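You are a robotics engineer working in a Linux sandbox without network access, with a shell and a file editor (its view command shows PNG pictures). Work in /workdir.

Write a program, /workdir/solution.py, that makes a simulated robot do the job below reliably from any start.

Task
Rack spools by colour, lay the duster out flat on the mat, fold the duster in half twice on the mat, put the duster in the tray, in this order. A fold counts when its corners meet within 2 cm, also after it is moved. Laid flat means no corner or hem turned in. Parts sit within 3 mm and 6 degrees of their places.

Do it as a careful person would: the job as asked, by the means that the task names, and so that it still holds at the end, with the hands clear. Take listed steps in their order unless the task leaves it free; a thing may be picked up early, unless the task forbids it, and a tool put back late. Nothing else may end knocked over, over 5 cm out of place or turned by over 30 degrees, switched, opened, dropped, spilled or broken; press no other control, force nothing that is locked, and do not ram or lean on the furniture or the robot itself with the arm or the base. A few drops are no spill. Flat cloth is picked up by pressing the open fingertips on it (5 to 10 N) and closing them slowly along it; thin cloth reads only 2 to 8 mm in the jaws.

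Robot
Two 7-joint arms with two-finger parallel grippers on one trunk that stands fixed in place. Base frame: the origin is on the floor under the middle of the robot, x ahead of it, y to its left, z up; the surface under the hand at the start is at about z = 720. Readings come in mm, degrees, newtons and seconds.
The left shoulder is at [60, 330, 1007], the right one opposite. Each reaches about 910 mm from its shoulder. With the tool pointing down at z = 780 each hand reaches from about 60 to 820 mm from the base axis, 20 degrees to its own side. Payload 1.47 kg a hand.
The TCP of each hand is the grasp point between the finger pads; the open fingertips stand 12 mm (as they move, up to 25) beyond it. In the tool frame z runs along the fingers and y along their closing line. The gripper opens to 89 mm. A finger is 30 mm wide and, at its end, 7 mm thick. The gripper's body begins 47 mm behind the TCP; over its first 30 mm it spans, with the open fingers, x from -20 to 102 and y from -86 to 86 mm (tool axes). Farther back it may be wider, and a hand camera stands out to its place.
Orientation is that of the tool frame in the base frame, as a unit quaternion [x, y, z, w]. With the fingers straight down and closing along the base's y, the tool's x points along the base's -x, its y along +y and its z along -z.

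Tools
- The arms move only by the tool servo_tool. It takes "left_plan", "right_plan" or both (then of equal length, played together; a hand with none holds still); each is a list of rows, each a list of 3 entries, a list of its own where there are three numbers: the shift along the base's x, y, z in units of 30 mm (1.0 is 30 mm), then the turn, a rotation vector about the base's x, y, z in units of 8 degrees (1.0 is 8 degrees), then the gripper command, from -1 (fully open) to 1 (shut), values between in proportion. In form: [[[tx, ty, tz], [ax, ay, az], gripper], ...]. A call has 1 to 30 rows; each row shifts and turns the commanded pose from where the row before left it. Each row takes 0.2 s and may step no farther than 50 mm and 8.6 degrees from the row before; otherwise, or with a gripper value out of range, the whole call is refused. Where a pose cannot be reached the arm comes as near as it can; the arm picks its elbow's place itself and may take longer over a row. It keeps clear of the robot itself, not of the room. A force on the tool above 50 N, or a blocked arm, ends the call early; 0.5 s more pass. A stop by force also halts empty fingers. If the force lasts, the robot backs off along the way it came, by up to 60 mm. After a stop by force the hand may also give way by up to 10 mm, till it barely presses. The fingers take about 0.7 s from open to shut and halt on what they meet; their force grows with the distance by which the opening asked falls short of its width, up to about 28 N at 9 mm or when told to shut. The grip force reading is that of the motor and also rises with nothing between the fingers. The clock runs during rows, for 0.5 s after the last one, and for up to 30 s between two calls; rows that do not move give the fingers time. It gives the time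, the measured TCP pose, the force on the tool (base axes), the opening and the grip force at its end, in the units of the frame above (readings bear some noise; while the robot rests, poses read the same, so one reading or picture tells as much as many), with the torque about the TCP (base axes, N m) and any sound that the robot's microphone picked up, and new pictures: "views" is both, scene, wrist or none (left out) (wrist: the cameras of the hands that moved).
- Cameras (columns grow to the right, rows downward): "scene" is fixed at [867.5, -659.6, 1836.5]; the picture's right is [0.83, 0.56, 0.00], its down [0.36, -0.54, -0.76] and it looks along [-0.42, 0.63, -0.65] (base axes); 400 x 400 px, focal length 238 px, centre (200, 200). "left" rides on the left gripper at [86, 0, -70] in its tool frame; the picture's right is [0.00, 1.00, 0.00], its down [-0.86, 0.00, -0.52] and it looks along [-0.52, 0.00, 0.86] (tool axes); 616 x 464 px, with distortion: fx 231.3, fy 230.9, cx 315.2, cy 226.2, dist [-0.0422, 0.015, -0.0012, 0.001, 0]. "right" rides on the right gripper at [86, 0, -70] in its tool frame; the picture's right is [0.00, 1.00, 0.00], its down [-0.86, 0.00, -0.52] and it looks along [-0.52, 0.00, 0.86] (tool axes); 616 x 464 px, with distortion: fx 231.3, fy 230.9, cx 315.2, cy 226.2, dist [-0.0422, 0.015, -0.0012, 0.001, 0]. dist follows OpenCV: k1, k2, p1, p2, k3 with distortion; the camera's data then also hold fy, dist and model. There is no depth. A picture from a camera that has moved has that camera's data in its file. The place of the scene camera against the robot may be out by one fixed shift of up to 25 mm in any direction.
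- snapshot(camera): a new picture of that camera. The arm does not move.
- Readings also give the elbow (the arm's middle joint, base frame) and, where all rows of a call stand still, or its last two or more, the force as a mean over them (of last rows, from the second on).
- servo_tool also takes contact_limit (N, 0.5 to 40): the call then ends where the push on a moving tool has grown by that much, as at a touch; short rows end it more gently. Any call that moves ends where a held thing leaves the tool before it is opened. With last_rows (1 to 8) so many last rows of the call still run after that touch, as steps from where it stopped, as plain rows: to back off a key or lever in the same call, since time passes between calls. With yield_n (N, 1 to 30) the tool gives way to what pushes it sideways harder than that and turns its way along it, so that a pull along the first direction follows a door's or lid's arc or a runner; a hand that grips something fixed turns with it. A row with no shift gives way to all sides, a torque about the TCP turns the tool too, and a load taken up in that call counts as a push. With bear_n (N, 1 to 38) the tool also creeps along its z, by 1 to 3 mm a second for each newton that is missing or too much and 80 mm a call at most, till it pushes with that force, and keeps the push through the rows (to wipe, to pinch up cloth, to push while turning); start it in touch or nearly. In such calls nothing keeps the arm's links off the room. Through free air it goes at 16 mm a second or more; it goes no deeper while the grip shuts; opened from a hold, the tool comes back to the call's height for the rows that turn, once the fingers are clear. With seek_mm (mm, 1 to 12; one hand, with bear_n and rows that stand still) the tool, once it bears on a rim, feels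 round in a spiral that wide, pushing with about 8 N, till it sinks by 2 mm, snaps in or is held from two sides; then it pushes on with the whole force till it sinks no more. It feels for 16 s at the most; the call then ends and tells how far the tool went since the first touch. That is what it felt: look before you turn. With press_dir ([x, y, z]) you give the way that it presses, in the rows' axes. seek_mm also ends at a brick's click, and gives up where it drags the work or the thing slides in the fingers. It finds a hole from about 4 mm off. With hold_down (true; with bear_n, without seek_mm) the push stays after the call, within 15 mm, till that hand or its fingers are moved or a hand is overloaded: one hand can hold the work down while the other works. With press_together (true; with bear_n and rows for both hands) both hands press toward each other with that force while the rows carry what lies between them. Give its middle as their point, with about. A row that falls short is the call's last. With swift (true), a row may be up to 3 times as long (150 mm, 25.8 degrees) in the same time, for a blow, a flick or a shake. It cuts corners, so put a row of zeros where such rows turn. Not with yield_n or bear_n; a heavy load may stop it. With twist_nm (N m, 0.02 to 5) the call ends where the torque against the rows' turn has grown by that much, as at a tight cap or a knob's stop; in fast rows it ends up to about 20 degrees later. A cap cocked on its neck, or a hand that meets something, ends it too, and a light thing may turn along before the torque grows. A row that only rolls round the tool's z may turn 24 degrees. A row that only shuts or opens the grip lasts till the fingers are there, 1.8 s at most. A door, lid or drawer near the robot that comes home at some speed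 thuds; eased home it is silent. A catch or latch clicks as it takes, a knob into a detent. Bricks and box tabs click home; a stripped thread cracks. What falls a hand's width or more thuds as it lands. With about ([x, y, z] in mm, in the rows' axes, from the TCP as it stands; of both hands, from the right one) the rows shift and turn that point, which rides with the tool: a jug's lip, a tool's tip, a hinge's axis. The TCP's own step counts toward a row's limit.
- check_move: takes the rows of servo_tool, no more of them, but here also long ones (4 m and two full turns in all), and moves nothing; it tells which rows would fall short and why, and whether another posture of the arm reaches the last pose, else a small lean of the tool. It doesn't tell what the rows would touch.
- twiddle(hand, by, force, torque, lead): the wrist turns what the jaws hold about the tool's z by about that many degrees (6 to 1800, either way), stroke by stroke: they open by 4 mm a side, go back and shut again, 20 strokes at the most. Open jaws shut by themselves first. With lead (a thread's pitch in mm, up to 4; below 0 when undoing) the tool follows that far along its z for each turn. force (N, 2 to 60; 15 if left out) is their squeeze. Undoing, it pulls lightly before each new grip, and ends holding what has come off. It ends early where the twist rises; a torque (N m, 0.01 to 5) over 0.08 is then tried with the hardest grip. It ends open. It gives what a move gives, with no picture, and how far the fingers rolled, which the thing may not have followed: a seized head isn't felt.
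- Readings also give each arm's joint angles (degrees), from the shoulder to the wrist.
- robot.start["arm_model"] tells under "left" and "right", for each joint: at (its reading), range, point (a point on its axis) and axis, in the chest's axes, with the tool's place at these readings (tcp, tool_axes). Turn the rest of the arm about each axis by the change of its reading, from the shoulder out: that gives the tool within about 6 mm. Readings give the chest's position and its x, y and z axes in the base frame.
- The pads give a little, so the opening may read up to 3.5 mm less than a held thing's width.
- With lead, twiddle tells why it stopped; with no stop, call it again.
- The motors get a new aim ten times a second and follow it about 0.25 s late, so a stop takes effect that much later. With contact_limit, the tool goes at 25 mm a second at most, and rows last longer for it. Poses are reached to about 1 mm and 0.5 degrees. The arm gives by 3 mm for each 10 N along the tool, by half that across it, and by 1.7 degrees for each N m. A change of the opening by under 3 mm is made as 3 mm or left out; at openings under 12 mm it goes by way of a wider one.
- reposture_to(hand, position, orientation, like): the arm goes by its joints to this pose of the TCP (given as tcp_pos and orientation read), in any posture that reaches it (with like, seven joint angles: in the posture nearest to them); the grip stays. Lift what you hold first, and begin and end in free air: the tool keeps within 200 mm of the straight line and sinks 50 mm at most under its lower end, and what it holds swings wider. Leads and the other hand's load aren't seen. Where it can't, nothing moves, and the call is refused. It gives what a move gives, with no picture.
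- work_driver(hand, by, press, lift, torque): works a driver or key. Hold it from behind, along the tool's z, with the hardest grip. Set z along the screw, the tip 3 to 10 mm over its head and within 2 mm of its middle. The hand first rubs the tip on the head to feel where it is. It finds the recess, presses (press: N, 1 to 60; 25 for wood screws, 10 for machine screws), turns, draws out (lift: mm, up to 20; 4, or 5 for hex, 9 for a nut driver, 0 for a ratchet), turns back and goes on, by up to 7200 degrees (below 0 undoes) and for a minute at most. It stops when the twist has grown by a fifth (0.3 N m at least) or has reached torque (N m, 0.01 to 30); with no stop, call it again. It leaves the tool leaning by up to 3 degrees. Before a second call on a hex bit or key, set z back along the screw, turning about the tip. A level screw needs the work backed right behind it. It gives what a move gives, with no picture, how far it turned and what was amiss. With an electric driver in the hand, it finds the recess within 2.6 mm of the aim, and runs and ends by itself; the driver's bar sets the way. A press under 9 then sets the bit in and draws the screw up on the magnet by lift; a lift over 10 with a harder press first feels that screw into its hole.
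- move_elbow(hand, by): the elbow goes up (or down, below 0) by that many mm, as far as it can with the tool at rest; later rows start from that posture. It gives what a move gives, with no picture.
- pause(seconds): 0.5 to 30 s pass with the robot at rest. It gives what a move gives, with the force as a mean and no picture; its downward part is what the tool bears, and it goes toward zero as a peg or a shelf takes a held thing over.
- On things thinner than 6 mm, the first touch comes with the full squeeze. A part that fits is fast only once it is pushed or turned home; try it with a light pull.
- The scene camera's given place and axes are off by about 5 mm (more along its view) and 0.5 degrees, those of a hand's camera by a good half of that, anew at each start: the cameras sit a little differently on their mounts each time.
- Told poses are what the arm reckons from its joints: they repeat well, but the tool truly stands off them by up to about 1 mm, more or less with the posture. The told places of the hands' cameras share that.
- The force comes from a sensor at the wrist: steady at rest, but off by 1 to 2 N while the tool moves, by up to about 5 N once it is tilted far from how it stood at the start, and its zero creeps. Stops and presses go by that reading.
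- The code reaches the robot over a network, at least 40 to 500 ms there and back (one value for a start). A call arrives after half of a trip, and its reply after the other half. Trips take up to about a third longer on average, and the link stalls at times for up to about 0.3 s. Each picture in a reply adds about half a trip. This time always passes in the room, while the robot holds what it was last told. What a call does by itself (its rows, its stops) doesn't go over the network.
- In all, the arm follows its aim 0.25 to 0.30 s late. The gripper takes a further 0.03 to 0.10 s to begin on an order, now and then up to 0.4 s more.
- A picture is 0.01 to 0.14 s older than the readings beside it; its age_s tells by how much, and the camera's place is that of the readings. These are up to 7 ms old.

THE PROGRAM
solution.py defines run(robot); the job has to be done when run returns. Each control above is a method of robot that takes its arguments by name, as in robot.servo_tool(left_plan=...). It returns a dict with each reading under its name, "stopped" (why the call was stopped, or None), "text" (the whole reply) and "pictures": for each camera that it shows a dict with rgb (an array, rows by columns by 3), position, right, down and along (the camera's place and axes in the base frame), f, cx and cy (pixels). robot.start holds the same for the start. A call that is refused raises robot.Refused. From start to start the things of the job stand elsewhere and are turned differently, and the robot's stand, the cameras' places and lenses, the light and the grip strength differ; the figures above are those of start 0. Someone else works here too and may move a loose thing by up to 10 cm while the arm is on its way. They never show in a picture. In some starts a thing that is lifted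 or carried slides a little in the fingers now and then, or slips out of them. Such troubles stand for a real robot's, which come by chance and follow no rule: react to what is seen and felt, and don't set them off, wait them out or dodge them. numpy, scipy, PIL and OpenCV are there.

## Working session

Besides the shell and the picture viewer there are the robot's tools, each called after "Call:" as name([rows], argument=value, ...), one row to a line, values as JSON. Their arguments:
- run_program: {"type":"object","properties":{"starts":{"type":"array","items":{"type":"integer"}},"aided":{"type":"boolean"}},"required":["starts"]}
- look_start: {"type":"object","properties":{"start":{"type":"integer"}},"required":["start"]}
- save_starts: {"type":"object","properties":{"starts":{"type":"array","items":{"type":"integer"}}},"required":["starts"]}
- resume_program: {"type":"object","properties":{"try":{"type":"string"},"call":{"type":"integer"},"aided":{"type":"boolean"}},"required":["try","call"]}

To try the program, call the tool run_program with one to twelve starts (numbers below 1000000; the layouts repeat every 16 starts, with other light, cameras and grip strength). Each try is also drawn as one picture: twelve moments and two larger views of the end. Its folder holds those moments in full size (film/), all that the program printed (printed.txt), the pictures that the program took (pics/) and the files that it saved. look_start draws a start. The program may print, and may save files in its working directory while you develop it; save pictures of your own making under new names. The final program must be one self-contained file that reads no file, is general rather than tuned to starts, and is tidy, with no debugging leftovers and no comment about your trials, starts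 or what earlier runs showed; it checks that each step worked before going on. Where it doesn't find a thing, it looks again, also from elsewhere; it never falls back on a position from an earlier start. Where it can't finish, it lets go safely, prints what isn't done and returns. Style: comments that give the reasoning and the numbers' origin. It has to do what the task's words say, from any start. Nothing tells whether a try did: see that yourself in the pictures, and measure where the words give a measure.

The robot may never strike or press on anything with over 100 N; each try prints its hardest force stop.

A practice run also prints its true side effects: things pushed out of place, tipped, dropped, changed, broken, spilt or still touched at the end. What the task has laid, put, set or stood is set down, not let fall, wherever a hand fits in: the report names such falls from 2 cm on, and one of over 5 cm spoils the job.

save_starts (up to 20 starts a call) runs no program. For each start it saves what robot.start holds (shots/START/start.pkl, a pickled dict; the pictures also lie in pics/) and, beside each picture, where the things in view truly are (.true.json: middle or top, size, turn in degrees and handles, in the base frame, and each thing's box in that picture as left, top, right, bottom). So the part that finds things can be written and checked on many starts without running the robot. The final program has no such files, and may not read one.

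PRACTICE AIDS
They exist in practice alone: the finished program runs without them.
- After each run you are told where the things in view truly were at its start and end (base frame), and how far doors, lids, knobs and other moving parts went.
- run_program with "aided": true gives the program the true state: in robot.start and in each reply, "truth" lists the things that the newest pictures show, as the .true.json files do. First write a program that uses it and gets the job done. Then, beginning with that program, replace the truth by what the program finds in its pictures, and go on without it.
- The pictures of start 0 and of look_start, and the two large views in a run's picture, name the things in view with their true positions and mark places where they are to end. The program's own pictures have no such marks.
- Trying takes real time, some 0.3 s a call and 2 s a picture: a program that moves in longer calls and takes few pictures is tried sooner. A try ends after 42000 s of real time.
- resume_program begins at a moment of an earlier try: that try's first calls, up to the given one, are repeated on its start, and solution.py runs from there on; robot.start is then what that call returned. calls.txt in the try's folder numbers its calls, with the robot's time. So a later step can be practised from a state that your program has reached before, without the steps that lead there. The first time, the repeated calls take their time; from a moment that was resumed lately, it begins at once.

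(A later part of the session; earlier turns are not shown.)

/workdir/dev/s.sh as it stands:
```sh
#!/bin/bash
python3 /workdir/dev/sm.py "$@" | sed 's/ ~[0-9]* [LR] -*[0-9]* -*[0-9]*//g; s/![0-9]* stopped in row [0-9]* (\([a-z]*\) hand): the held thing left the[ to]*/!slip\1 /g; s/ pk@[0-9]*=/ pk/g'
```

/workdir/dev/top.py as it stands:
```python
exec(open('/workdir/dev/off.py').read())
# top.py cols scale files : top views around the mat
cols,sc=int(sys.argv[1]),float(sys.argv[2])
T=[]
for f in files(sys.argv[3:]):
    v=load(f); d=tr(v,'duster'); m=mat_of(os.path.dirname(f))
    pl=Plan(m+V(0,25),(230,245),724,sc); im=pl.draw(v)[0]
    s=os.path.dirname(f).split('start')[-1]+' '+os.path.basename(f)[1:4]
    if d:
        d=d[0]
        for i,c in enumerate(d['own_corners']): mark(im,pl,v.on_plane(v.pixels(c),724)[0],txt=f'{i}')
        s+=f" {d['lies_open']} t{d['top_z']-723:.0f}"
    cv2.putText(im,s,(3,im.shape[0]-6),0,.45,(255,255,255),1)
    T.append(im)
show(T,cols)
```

Call:
run_program(starts=[115,116,117,119,120,121,122,123,124,125,126,127], aided=true)

```text
start 115: the program ran to its end; ended at 855 s after 338 calls; force stops 0; side effects: none; picture: runs/137_start115/film.png
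truly, at the start (base frame, mm): spool middle [563.0, -403.0, 746.0], turned -93.0 degrees; spool middle [347.0, -368.0, 746.0], turned 15.0 degrees; spool middle [748.0, -323.0, 746.0], turned -6.0 degrees; spool middle [472.0, -347.0, 746.0], turned -165.0 degrees; spool middle [420.0, -489.0, 746.0], turned -128.0 degrees; spool middle [665.0, -339.0, 746.0], turned 116.0 degrees; duster middle [406.0, 361.0, 737.0], its own corners [[440.0, 469.0, 721.0], [406.0, 383.0, 720.0], [395.0, 326.0, 755.0], [460.0, 416.0, 721.0]], 24% lying open; mat top [500.0, -25.0, 723.0], turned -90.0 degrees; duster tray top [630.0, 300.0, 724.0], turned -90.0 degrees; blue shorts middle [504.0, -798.0, 740.0], its own corners (two of the hem, then the upper outer ends) [[566.0, -874.0, 751.0], [466.0, -805.0, 721.0], [569.0, -786.0, 722.0], [542.0, -893.0, 730.0]], the middle of its top edge [614.0, -854.0, 723.0], 25% lying open; tray middle [630.0, 300.0, 731.0], turned -90.0 degrees
truly, at the end (base frame, mm): spool middle [350.0, -253.0, 764.0], turned -94.0 degrees; spool middle [412.0, -253.0, 764.0], turned 15.0 degrees; spool middle [473.0, -254.0, 764.0], turned 40.0 degrees; spool middle [535.0, -253.0, 764.0], turned -165.0 degrees; spool middle [597.0, -253.0, 764.0], turned -129.0 degrees; spool middle [659.0, -253.0, 764.0], turned 161.0 degrees; duster middle [629.0, 297.0, 728.0], its own corners [[564.0, 235.0, 741.0], [561.0, 236.0, 738.0], [558.0, 232.0, 727.0], [557.0, 237.0, 725.0]], 25% lying open; mat top [500.0, -25.0, 723.0], turned -90.0 degrees; duster tray top [630.0, 300.0, 724.0], turned -90.0 degrees; tray middle [630.0, 300.0, 731.0], turned -90.0 degrees; spool rack middle [504.0, -254.0, 749.0], turned -90.0 degrees; magnifying glass middle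 [685.0, 622.0, 729.0], turned -70.0 degrees; mug middle [815.0, 592.0, 767.0], turned -50.0 degrees
Done.

start 116: the program ran to its end; ended at 2046 s after 813 calls; force stops 0; side effects: none; picture: runs/137_start116/film.png
truly, at the start (base frame, mm): spool middle [510.0, -461.0, 746.0], turned 159.0 degrees; spool middle [386.0, -313.0, 746.0], turned -1.0 degrees; spool middle [672.0, -303.0, 746.0], turned -86.0 degrees; spool middle [484.0, -289.0, 746.0], turned 120.0 degrees; spool middle [366.0, -381.0, 746.0], turned 179.0 degrees; spool middle [589.0, -316.0, 746.0], turned 19.0 degrees; duster middle [408.0, 374.0, 735.0], its own corners [[455.0, 475.0, 721.0], [380.0, 384.0, 721.0], [398.0, 354.0, 762.0], [457.0, 437.0, 721.0]], 29% lying open; mat top [500.0, 25.0, 723.0], turned -90.0 degrees; duster tray top [630.0, 350.0, 724.0], turned -90.0 degrees; spool rack middle [505.0, -205.0, 749.0], turned -90.0 degrees; tray middle [630.0, 350.0, 731.0], turned -90.0 degrees
truly, at the end (base frame, mm): spool middle [350.0, -204.0, 764.0], turned 159.0 degrees; spool middle [411.0, -204.0, 764.0], turned -45.0 degrees; spool middle [473.0, -204.0, 764.0], turned -85.0 degrees; spool middle [535.0, -204.0, 764.0], turned 165.0 degrees; spool middle [597.0, -203.0, 764.0], turned 179.0 degrees; spool middle [659.0, -203.0, 764.0], turned 19.0 degrees; duster middle [639.0, 344.0, 728.0], its own corners [[576.0, 272.0, 725.0], [592.0, 265.0, 731.0], [591.0, 261.0, 728.0], [580.0, 269.0, 727.0]], 26% lying open; mat top [500.0, 25.0, 723.0], turned -90.0 degrees; duster tray top [630.0, 350.0, 724.0], turned -90.0 degrees; tray middle [630.0, 350.0, 731.0], turned -90.0 degrees; magnifying glass middle [685.0, 672.0, 729.0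], turned -70.0 degrees; spool rack middle [504.0, -204.0, 749.0], turned -90.0 degrees; mug middle [815.0, 642.0, 767.0], turned -50.0 degrees
Done.

start 117: the program ran to its end; ended at 235 s after 91 calls; force stops 0; side effects: none; picture: runs/137_start117/film.png
truly, at the start (base frame, mm): spool middle [522.0, -315.0, 746.0], turned -111.0 degrees; spool middle [424.0, -279.0, 746.0], turned -122.0 degrees; spool middle [685.0, -358.0, 746.0], turned -49.0 degrees; spool middle [543.0, -240.0, 746.0], turned 153.0 degrees; spool middle [435.0, -370.0, 746.0], turned -135.0 degrees; spool middle [701.0, -268.0, 746.0], turned 61.0 degrees; duster middle [481.0, 428.0, 734.0], its own corners [[506.0, 545.0, 721.0], [475.0, 458.0, 720.0], [448.0, 404.0, 741.0], [557.0, 490.0, 721.0]], 31% lying open; mat top [600.0, 75.0, 723.0], turned -90.0 degrees; duster tray top [730.0, 400.0, 724.0], turned -90.0 degrees; blue shorts middle [604.0, -698.0, 740.0], its own corners (two of the hem, then the upper outer ends) [[666.0, -774.0, 751.0], [566.0, -705.0, 721.0], [669.0, -686.0, 722.0], [642.0, -793.0, 730.0]], the middle of its top edge [714.0, -754.0, 723.0], 25% lying open
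truly, at the end (base frame, mm): spool middle [450.0, -155.0, 764.0], turned -111.0 degrees; spool middle [512.0, -155.0, 764.0], turned -122.0 degrees; spool middle [575.0, -155.0, 764.0], turned -47.0 degrees; spool middle [637.0, -155.0, 764.0], turned 123.0 degrees; spool middle [969.0, -483.0, 742.0], turned -24.0 degrees; spool middle [760.0, -155.0, 764.0], turned 61.0 degrees; duster middle [481.0, 428.0, 734.0], its own corners [[506.0, 545.0, 721.0], [475.0, 458.0, 720.0], [448.0, 404.0, 741.0], [557.0, 490.0, 721.0]], 31% lying open; mat top [600.0, 75.0, 723.0], turned -90.0 degrees; duster tray top [730.0, 400.0, 724.0], turned -90.0 degrees; spool rack middle [606.0, -155.0, 749.0], turned -90.0 degrees; tray middle [730.0, 400.0, 731.0], turned -90.0 degrees
Not done: rack the spools by colour; lay the duster flat, fold it twice and put it in the tray

start 119: the program ran to its end; ended at 1520 s after 671 calls; force stops 0; side effects: none; picture: runs/137_start119/film.png
truly, at the start (base frame, mm): spool middle [483.0, -452.0, 746.0], turned 108.0 degrees; spool middle [353.0, -293.0, 746.0], turned 57.0 degrees; spool middle [713.0, -294.0, 746.0], turned 6.0 degrees; spool middle [509.0, -341.0, 746.0], turned 80.0 degrees; spool middle [339.0, -384.0, 746.0], turned -34.0 degrees; spool middle [633.0, -335.0, 746.0], turned -97.0 degrees; duster middle [392.0, 336.0, 736.0], its own corners [[381.0, 451.0, 721.0], [368.0, 342.0, 721.0], [392.0, 291.0, 771.0], [406.0, 389.0, 721.0]], 31% lying open; mat top [500.0, 25.0, 723.0], turned -90.0 degrees; duster tray top [630.0, 350.0, 724.0], turned -90.0 degrees; spool rack middle [505.0, -205.0, 749.0], turned -90.0 degrees; tray middle [630.0, 350.0, 731.0], turned -90.0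 degrees
truly, at the end (base frame, mm): spool middle [349.0, -204.0, 764.0], turned 108.0 degrees; spool middle [412.0, -204.0, 764.0], turned 57.0 degrees; spool middle [474.0, -204.0, 764.0], turned 6.0 degrees; spool middle [536.0, -204.0, 764.0], turned 79.0 degrees; spool middle [598.0, -204.0, 764.0], turned -34.0 degrees; spool middle [659.0, -204.0, 764.0], turned -98.0 degrees; duster middle [636.0, 343.0, 728.0], its own corners [[583.0, 262.0, 733.0], [579.0, 266.0, 725.0], [579.0, 270.0, 739.0], [578.0, 273.0, 728.0]], 26% lying open; mat top [500.0, 25.0, 723.0], turned -90.0 degrees; duster tray top [630.0, 350.0, 724.0], turned -90.0 degrees; tray middle [630.0, 350.0, 731.0], turned -90.0 degrees; spool rack middle [505.0, -204.0, 749.0], turned -90.0 degrees; magnifying glass middle [685.0, 672.0, 729.0], turned -70.0 degrees; mug middle [815.0, 642.0, 767.0], turned -50.0 degrees
Done.

start 120: the program ran to its end; ended at 529 s after 211 calls; force stops 0; side effects: none; picture: runs/137_start120/film.png
truly, at the start (base frame, mm): spool middle [644.0, -417.0, 746.0], turned -157.0 degrees; spool middle [454.0, -283.0, 746.0], turned 86.0 degrees; spool middle [756.0, -411.0, 746.0], turned -52.0 degrees; spool middle [586.0, -322.0, 746.0], turned -12.0 degrees; spool middle [454.0, -362.0, 746.0], turned -89.0 degrees; spool middle [745.0, -305.0, 746.0], turned 12.0 degrees; duster middle [458.0, 367.0, 737.0], its own corners [[512.0, 455.0, 721.0], [474.0, 385.0, 721.0], [469.0, 346.0, 742.0], [512.0, 395.0, 721.0]], 29% lying open; mat top [600.0, 25.0, 723.0], turned -90.0 degrees; duster tray top [730.0, 350.0, 724.0], turned -90.0 degrees; spool rack middle [605.0, -205.0, 749.0], turned -90.0 degrees; tray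 middle [730.0, 350.0, 731.0], turned -90.0 degrees
truly, at the end (base frame, mm): spool middle [451.0, -200.0, 764.0], turned -158.0 degrees; spool middle [512.0, -201.0, 764.0], turned 146.0 degrees; spool middle [575.0, -200.0, 764.0], turned -52.0 degrees; spool middle [637.0, -201.0, 764.0], turned -13.0 degrees; spool middle [698.0, -201.0, 764.0], turned -89.0 degrees; spool middle [760.0, -201.0, 764.0], turned -34.0 degrees; duster middle [723.0, 351.0, 727.0], its own corners [[664.0, 287.0, 735.0], [661.0, 279.0, 731.0], [662.0, 279.0, 726.0], [660.0, 280.0, 725.0]], 26% lying open; mat top [600.0, 25.0, 723.0], turned -90.0 degrees; duster tray top [730.0, 350.0, 724.0], turned -90.0 degrees; tray middle [730.0, 350.0, 731.0], turned -90.0 degrees; magnifying glass middle [785.0, 672.0, 729.0], turned -70.0 degrees; spool rack middle [606.0, -201.0, 749.0], turned -90.0 degrees; mug middle [915.0, 642.0, 767.0], turned -50.0 degrees
Done.

start 121: the program ran to its end; ended at 494 s after 194 calls; force stops 0; side effects: none; picture: runs/137_start121/film.png
truly, at the start (base frame, mm): spool middle [570.0, -417.0, 746.0], turned -19.0 degrees; spool middle [474.0, -346.0, 746.0], turned -55.0 degrees; spool middle [717.0, -467.0, 746.0], turned -45.0 degrees; spool middle [600.0, -326.0, 746.0], turned -2.0 degrees; spool middle [454.0, -445.0, 746.0], turned 10.0 degrees; spool middle [667.0, -346.0, 746.0], turned 19.0 degrees; duster middle [468.0, 258.0, 735.0], its own corners [[476.0, 380.0, 721.0], [443.0, 270.0, 721.0], [436.0, 210.0, 731.0], [517.0, 299.0, 721.0]], 33% lying open; mat top [600.0, -25.0, 723.0], turned -90.0 degrees; duster tray top [730.0, 300.0, 724.0], turned -90.0 degrees; spool rack middle [605.0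, -255.0, 749.0], turned -90.0 degrees
truly, at the end (base frame, mm): spool middle [443.0, -245.0, 764.0], turned -18.0 degrees; spool middle [505.0, -246.0, 764.0], turned -56.0 degrees; spool middle [566.0, -247.0, 764.0], turned -46.0 degrees; spool middle [629.0, -249.0, 764.0], turned 84.0 degrees; spool middle [691.0, -250.0, 764.0], turned 11.0 degrees; spool middle [753.0, -252.0, 764.0], turned 14.0 degrees; duster middle [725.0, 322.0, 729.0], its own corners [[658.0, 265.0, 731.0], [658.0, 262.0, 730.0], [658.0, 250.0, 725.0], [653.0, 255.0, 725.0]], 25% lying open; mat top [600.0, -25.0, 723.0], turned -90.0 degrees; duster tray top [724.0, 307.0, 724.0], turned -87.0 degrees; tray middle [724.0, 307.0, 731.0], turned -87.0 degrees; magnifying glass middle [785.0, 622.0, 729.0], turned -70.0 degrees; spool rack middle [598.0, -248.0, 749.0], turned -91.0 degrees; mug middle [915.0, 592.0, 767.0], turned -50.0 degrees
Done.

start 122: the program ran to its end; ended at 1567 s after 571 calls; force stops 0; side effects: none; picture: runs/137_start122/film.png
truly, at the start (base frame, mm): spool middle [609.0, -655.0, 746.0], turned 136.0 degrees; spool middle [555.0, -522.0, 746.0], turned 24.0 degrees; spool middle [749.0, -522.0, 746.0], turned -54.0 degrees; spool middle [621.0, -441.0, 746.0], turned -47.0 degrees; spool middle [431.0, -492.0, 746.0], turned 68.0 degrees; spool middle [746.0, -436.0, 746.0], turned -6.0 degrees; duster middle [477.0, 170.0, 737.0], its own corners [[490.0, 282.0, 721.0], [451.0, 180.0, 721.0], [462.0, 145.0, 766.0], [538.0, 214.0, 721.0]], 27% lying open; mat top [600.0, -125.0, 723.0], turned -90.0 degrees; duster tray top [730.0, 200.0, 724.0], turned -90.0 degrees; tray middle [730.0, 200.0, 731.0], turned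 -90.0 degrees
truly, at the end (base frame, mm): spool middle [444.0, -345.0, 764.0], turned 135.0 degrees; spool middle [506.0, -343.0, 764.0], turned 25.0 degrees; spool middle [568.0, -342.0, 764.0], turned -52.0 degrees; spool middle [630.0, -340.0, 764.0], turned -74.0 degrees; spool middle [692.0, -339.0, 764.0], turned 73.0 degrees; spool middle [754.0, -338.0, 764.0], turned -48.0 degrees; duster middle [733.0, 194.0, 728.0], its own corners [[683.0, 114.0, 734.0], [684.0, 123.0, 745.0], [684.0, 124.0, 744.0], [680.0, 115.0, 725.0]], 27% lying open; mat top [600.0, -125.0, 723.0], turned -90.0 degrees; duster tray top [730.0, 200.0, 724.0], turned -90.0 degrees; tray middle [730.0, 200.0, 731.0], turned -90.0 degrees; magnifying glass middle [785.0, 522.0, 729.0], turned -70.0 degrees; spool rack middle [599.0, -341.0, 749.0], turned -89.0 degrees; mug middle [915.0, 492.0, 767.0], turned -50.0 degrees
Done.

start 123: the program ran to its end; ended at 1287 s after 543 calls; force stops 0; side effects: none; picture: runs/137_start123/film.png
truly, at the start (base frame, mm): spool middle [610.0, -389.0, 746.0], turned -89.0 degrees; spool middle [414.0, -291.0, 746.0], turned -18.0 degrees; spool middle [787.0, -328.0, 746.0], turned 146.0 degrees; spool middle [569.0, -296.0, 746.0], turned -144.0 degrees; spool middle [489.0, -465.0, 746.0], turned -87.0 degrees; spool middle [681.0, -312.0, 746.0], turned 56.0 degrees; duster middle [410.0, 350.0, 736.0], its own corners [[454.0, 450.0, 721.0], [416.0, 365.0, 721.0], [423.0, 323.0, 723.0], [474.0, 393.0, 722.0]], 30% lying open; mat top [550.0, 25.0, 723.0], turned -90.0 degrees; duster tray top [680.0, 350.0, 724.0], turned -90.0 degrees; blue shorts middle [554.0, -748.0, 740.0], its own corners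 (two of the hem, then the upper outer ends) [[616.0, -824.0, 751.0], [516.0, -755.0, 721.0], [619.0, -736.0, 722.0], [592.0, -843.0, 730.0]], the middle of its top edge [664.0, -804.0, 723.0], 25% lying open; tray middle [680.0, 350.0, 731.0], turned -90.0 degrees
truly, at the end (base frame, mm): spool middle [400.0, -205.0, 764.0], turned -89.0 degrees; spool middle [462.0, -205.0, 764.0], turned -20.0 degrees; spool middle [524.0, -205.0, 764.0], turned 146.0 degrees; spool middle [586.0, -205.0, 764.0], turned -144.0 degrees; spool middle [648.0, -206.0, 764.0], turned -87.0 degrees; spool middle [710.0, -205.0, 764.0], turned 56.0 degrees; duster middle [677.0, 347.0, 727.0], its own corners [[617.0, 273.0, 732.0], [617.0, 274.0, 729.0], [619.0, 272.0, 725.0], [616.0, 274.0, 725.0]], 26% lying open; mat top [550.0, 25.0, 723.0], turned -90.0 degrees; duster tray top [680.0, 350.0, 724.0], turned -90.0 degrees; tray middle [680.0, 350.0, 731.0], turned -90.0 degrees; spool rack middle [555.0, -205.0, 749.0], turned -90.0 degrees; magnifying glass middle [735.0, 672.0, 729.0], turned -70.0 degrees; mug middle [865.0, 642.0, 767.0], turned -50.0 degrees
Done.

start 124: the program ran to its end; ended at 605 s after 246 calls; force stops 0; side effects: none; picture: runs/137_start124/film.png
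truly, at the start (base frame, mm): spool middle [524.0, -502.0, 746.0], turned 170.0 degrees; spool middle [422.0, -362.0, 746.0], turned 12.0 degrees; spool middle [653.0, -490.0, 746.0], turned 109.0 degrees; spool middle [504.0, -366.0, 746.0], turned -61.0 degrees; spool middle [428.0, -486.0, 746.0], turned 125.0 degrees; spool middle [584.0, -378.0, 746.0], turned 11.0 degrees; duster middle [454.0, 280.0, 735.0], its own corners [[513.0, 380.0, 721.0], [459.0, 303.0, 721.0], [409.0, 265.0, 746.0], [532.0, 311.0, 721.0]], 30% lying open; mat top [600.0, -25.0, 723.0], turned -90.0 degrees; duster tray top [730.0, 300.0, 724.0], turned -90.0 degrees; spool rack middle [605.0, -255.0, 749.0], turned -90.0 degrees; tray middle [730.0, 300.0, 731.0], turned -90.0 degrees
truly, at the end (base frame, mm): spool middle [448.0, -256.0, 764.0], turned 170.0 degrees; spool middle [510.0, -256.0, 764.0], turned 15.0 degrees; spool middle [572.0, -256.0, 764.0], turned 108.0 degrees; spool middle [634.0, -256.0, 764.0], turned -61.0 degrees; spool middle [696.0, -256.0, 764.0], turned 125.0 degrees; spool middle [758.0, -256.0, 764.0], turned 15.0 degrees; duster middle [734.0, 295.0, 727.0], its own corners [[680.0, 226.0, 735.0], [679.0, 216.0, 730.0], [677.0, 219.0, 729.0], [676.0, 219.0, 725.0]], 26% lying open; mat top [600.0, -25.0, 723.0], turned -90.0 degrees; duster tray top [730.0, 300.0, 724.0], turned -90.0 degrees; tray middle [730.0, 300.0, 731.0], turned -90.0 degrees; spool rack middle [603.0, -256.0, 749.0], turned -90.0 degrees; magnifying glass middle [785.0, 622.0, 729.0], turned -70.0 degrees; mug middle [915.0, 592.0, 767.0], turned -50.0 degrees
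Done.

start 125: the program ran to its end; ended at 676 s after 269 calls; force stops 0; side effects: none; picture: runs/137_start125/film.png
truly, at the start (base frame, mm): spool middle [540.0, -363.0, 746.0], turned 7.0 degrees; spool middle [358.0, -316.0, 746.0], turned 118.0 degrees; spool middle [572.0, -438.0, 746.0], turned -66.0 degrees; spool middle [498.0, -274.0, 746.0], turned -142.0 degrees; spool middle [447.0, -437.0, 746.0], turned -47.0 degrees; spool middle [586.0, -250.0, 746.0], turned 7.0 degrees; duster middle [414.0, 389.0, 736.0], its own corners [[478.0, 479.0, 721.0], [427.0, 399.0, 721.0], [417.0, 363.0, 734.0], [473.0, 433.0, 721.0]], 29% lying open; mat top [550.0, 75.0, 723.0], turned -90.0 degrees; duster tray top [680.0, 400.0, 724.0], turned -90.0 degrees; spool rack middle [555.0, -155.0, 749.0], turned -90.0 degrees
truly, at the end (base frame, mm): spool middle [385.0, -138.0, 764.0], turned 20.0 degrees; spool middle [448.0, -141.0, 764.0], turned 115.0 degrees; spool middle [510.0, -143.0, 764.0], turned -67.0 degrees; spool middle [571.0, -144.0, 764.0], turned 166.0 degrees; spool middle [633.0, -146.0, 764.0], turned -47.0 degrees; spool middle [696.0, -149.0, 764.0], turned 5.0 degrees; duster middle [683.0, 396.0, 727.0], its own corners [[623.0, 327.0, 734.0], [624.0, 325.0, 734.0], [620.0, 321.0, 732.0], [634.0, 341.0, 726.0]], 26% lying open; mat top [550.0, 75.0, 723.0], turned -90.0 degrees; duster tray top [680.0, 400.0, 724.0], turned -90.0 degrees; tray middle [680.0, 400.0, 731.0], turned -90.0 degrees; spool rack middle [540.0, -144.0, 749.0], turned -92.0 degrees; magnifying glass middle [735.0, 722.0, 729.0], turned -70.0 degrees; mug middle [865.0, 692.0, 767.0], turned -50.0 degrees
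Done.

start 126: the program ran to its end; ended at 868 s after 353 calls; force stops 0; side effects: none; picture: runs/137_start126/film.png
truly, at the start (base frame, mm): spool middle [627.0, -548.0, 746.0], turned 79.0 degrees; spool middle [446.0, -415.0, 746.0], turned 162.0 degrees; spool middle [702.0, -487.0, 746.0], turned 165.0 degrees; spool middle [541.0, -431.0, 746.0], turned -19.0 degrees; spool middle [522.0, -529.0, 746.0], turned -68.0 degrees; spool middle [669.0, -396.0, 746.0], turned 56.0 degrees; duster middle [467.0, 296.0, 738.0], its own corners [[511.0, 394.0, 721.0], [449.0, 295.0, 721.0], [495.0, 272.0, 721.0], [494.0, 350.0, 722.0]], 27% lying open; mat top [600.0, -75.0, 723.0], turned -90.0 degrees; duster tray top [730.0, 250.0, 724.0], turned -90.0 degrees; tray middle [730.0, 250.0, 731.0], turned -90.0 degrees; blue shorts middle [604.0, -848.0, 740.0], its own corners (two of the hem, then the upper outer ends) [[666.0, -924.0, 751.0], [566.0, -855.0, 721.0], [669.0, -836.0, 722.0], [642.0, -943.0, 730.0]], the middle of its top edge [714.0, -904.0, 723.0], 25% lying open
truly, at the end (base frame, mm): spool middle [448.0, -302.0, 764.0], turned 77.0 degrees; spool middle [510.0, -302.0, 764.0], turned -154.0 degrees; spool middle [573.0, -302.0, 764.0], turned -137.0 degrees; spool middle [634.0, -302.0, 764.0], turned -19.0 degrees; spool middle [696.0, -302.0, 764.0], turned -69.0 degrees; spool middle [759.0, -303.0, 764.0], turned 56.0 degrees; duster middle [723.0, 262.0, 730.0], its own corners [[660.0, 193.0, 728.0], [650.0, 200.0, 725.0], [653.0, 198.0, 735.0], [648.0, 226.0, 729.0]], 26% lying open; mat top [600.0, -75.0, 723.0], turned -90.0 degrees; duster tray top [730.0, 250.0, 724.0], turned -90.0 degrees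; tray middle [730.0, 250.0, 731.0], turned -90.0 degrees; magnifying glass middle [785.0, 572.0, 729.0], turned -70.0 degrees; spool rack middle [604.0, -302.0, 749.0], turned -90.0 degrees; mug middle [915.0, 542.0, 767.0], turned -50.0 degrees
Done.

start 127: the program ran to its end; ended at 535 s after 209 calls; force stops 0; side effects: none; picture: runs/137_start127/film.png
truly, at the start (base frame, mm): spool middle [458.0, -488.0, 746.0], turned 79.0 degrees; spool middle [419.0, -404.0, 746.0], turned 165.0 degrees; spool middle [568.0, -450.0, 746.0], turned -171.0 degrees; spool middle [492.0, -329.0, 746.0], turned 93.0 degrees; spool middle [341.0, -398.0, 746.0], turned 22.0 degrees; spool middle [645.0, -333.0, 746.0], turned 13.0 degrees; duster middle [389.0, 299.0, 732.0], its own corners [[390.0, 417.0, 721.0], [367.0, 319.0, 721.0], [354.0, 245.0, 726.0], [460.0, 329.0, 721.0]], 36% lying open; mat top [500.0, -25.0, 723.0], turned -90.0 degrees; duster tray top [630.0, 300.0, 724.0], turned -90.0 degrees; blue shorts middle [504.0, -798.0, 740.0], its own corners (two of the hem, then the upper outer ends) [[566.0, -874.0, 751.0], [466.0, -805.0, 721.0], [569.0, -786.0, 722.0], [542.0, -893.0, 730.0]], the middle of its top edge [614.0, -854.0, 723.0], 25% lying open
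truly, at the end (base frame, mm): spool middle [349.0, -253.0, 764.0], turned 76.0 degrees; spool middle [411.0, -253.0, 764.0], turned 165.0 degrees; spool middle [473.0, -253.0, 764.0], turned -170.0 degrees; spool middle [535.0, -253.0, 764.0], turned 167.0 degrees; spool middle [597.0, -253.0, 764.0], turned 21.0 degrees; spool middle [659.0, -253.0, 764.0], turned -32.0 degrees; duster middle [632.0, 294.0, 728.0], its own corners [[575.0, 221.0, 735.0], [574.0, 222.0, 734.0], [575.0, 220.0, 729.0], [572.0, 218.0, 725.0]], 26% lying open; mat top [500.0, -25.0, 723.0], turned -90.0 degrees; duster tray top [630.0, 300.0, 724.0], turned -90.0 degrees; tray middle [630.0, 300.0, 731.0], turned -90.0 degrees; spool rack middle [504.0, -253.0, 749.0], turned -90.0 degrees; magnifying glass middle [685.0, 622.0, 729.0], turned -70.0 degrees; mug middle [815.0, 592.0, 767.0], turned -50.0 degrees
Done.
```

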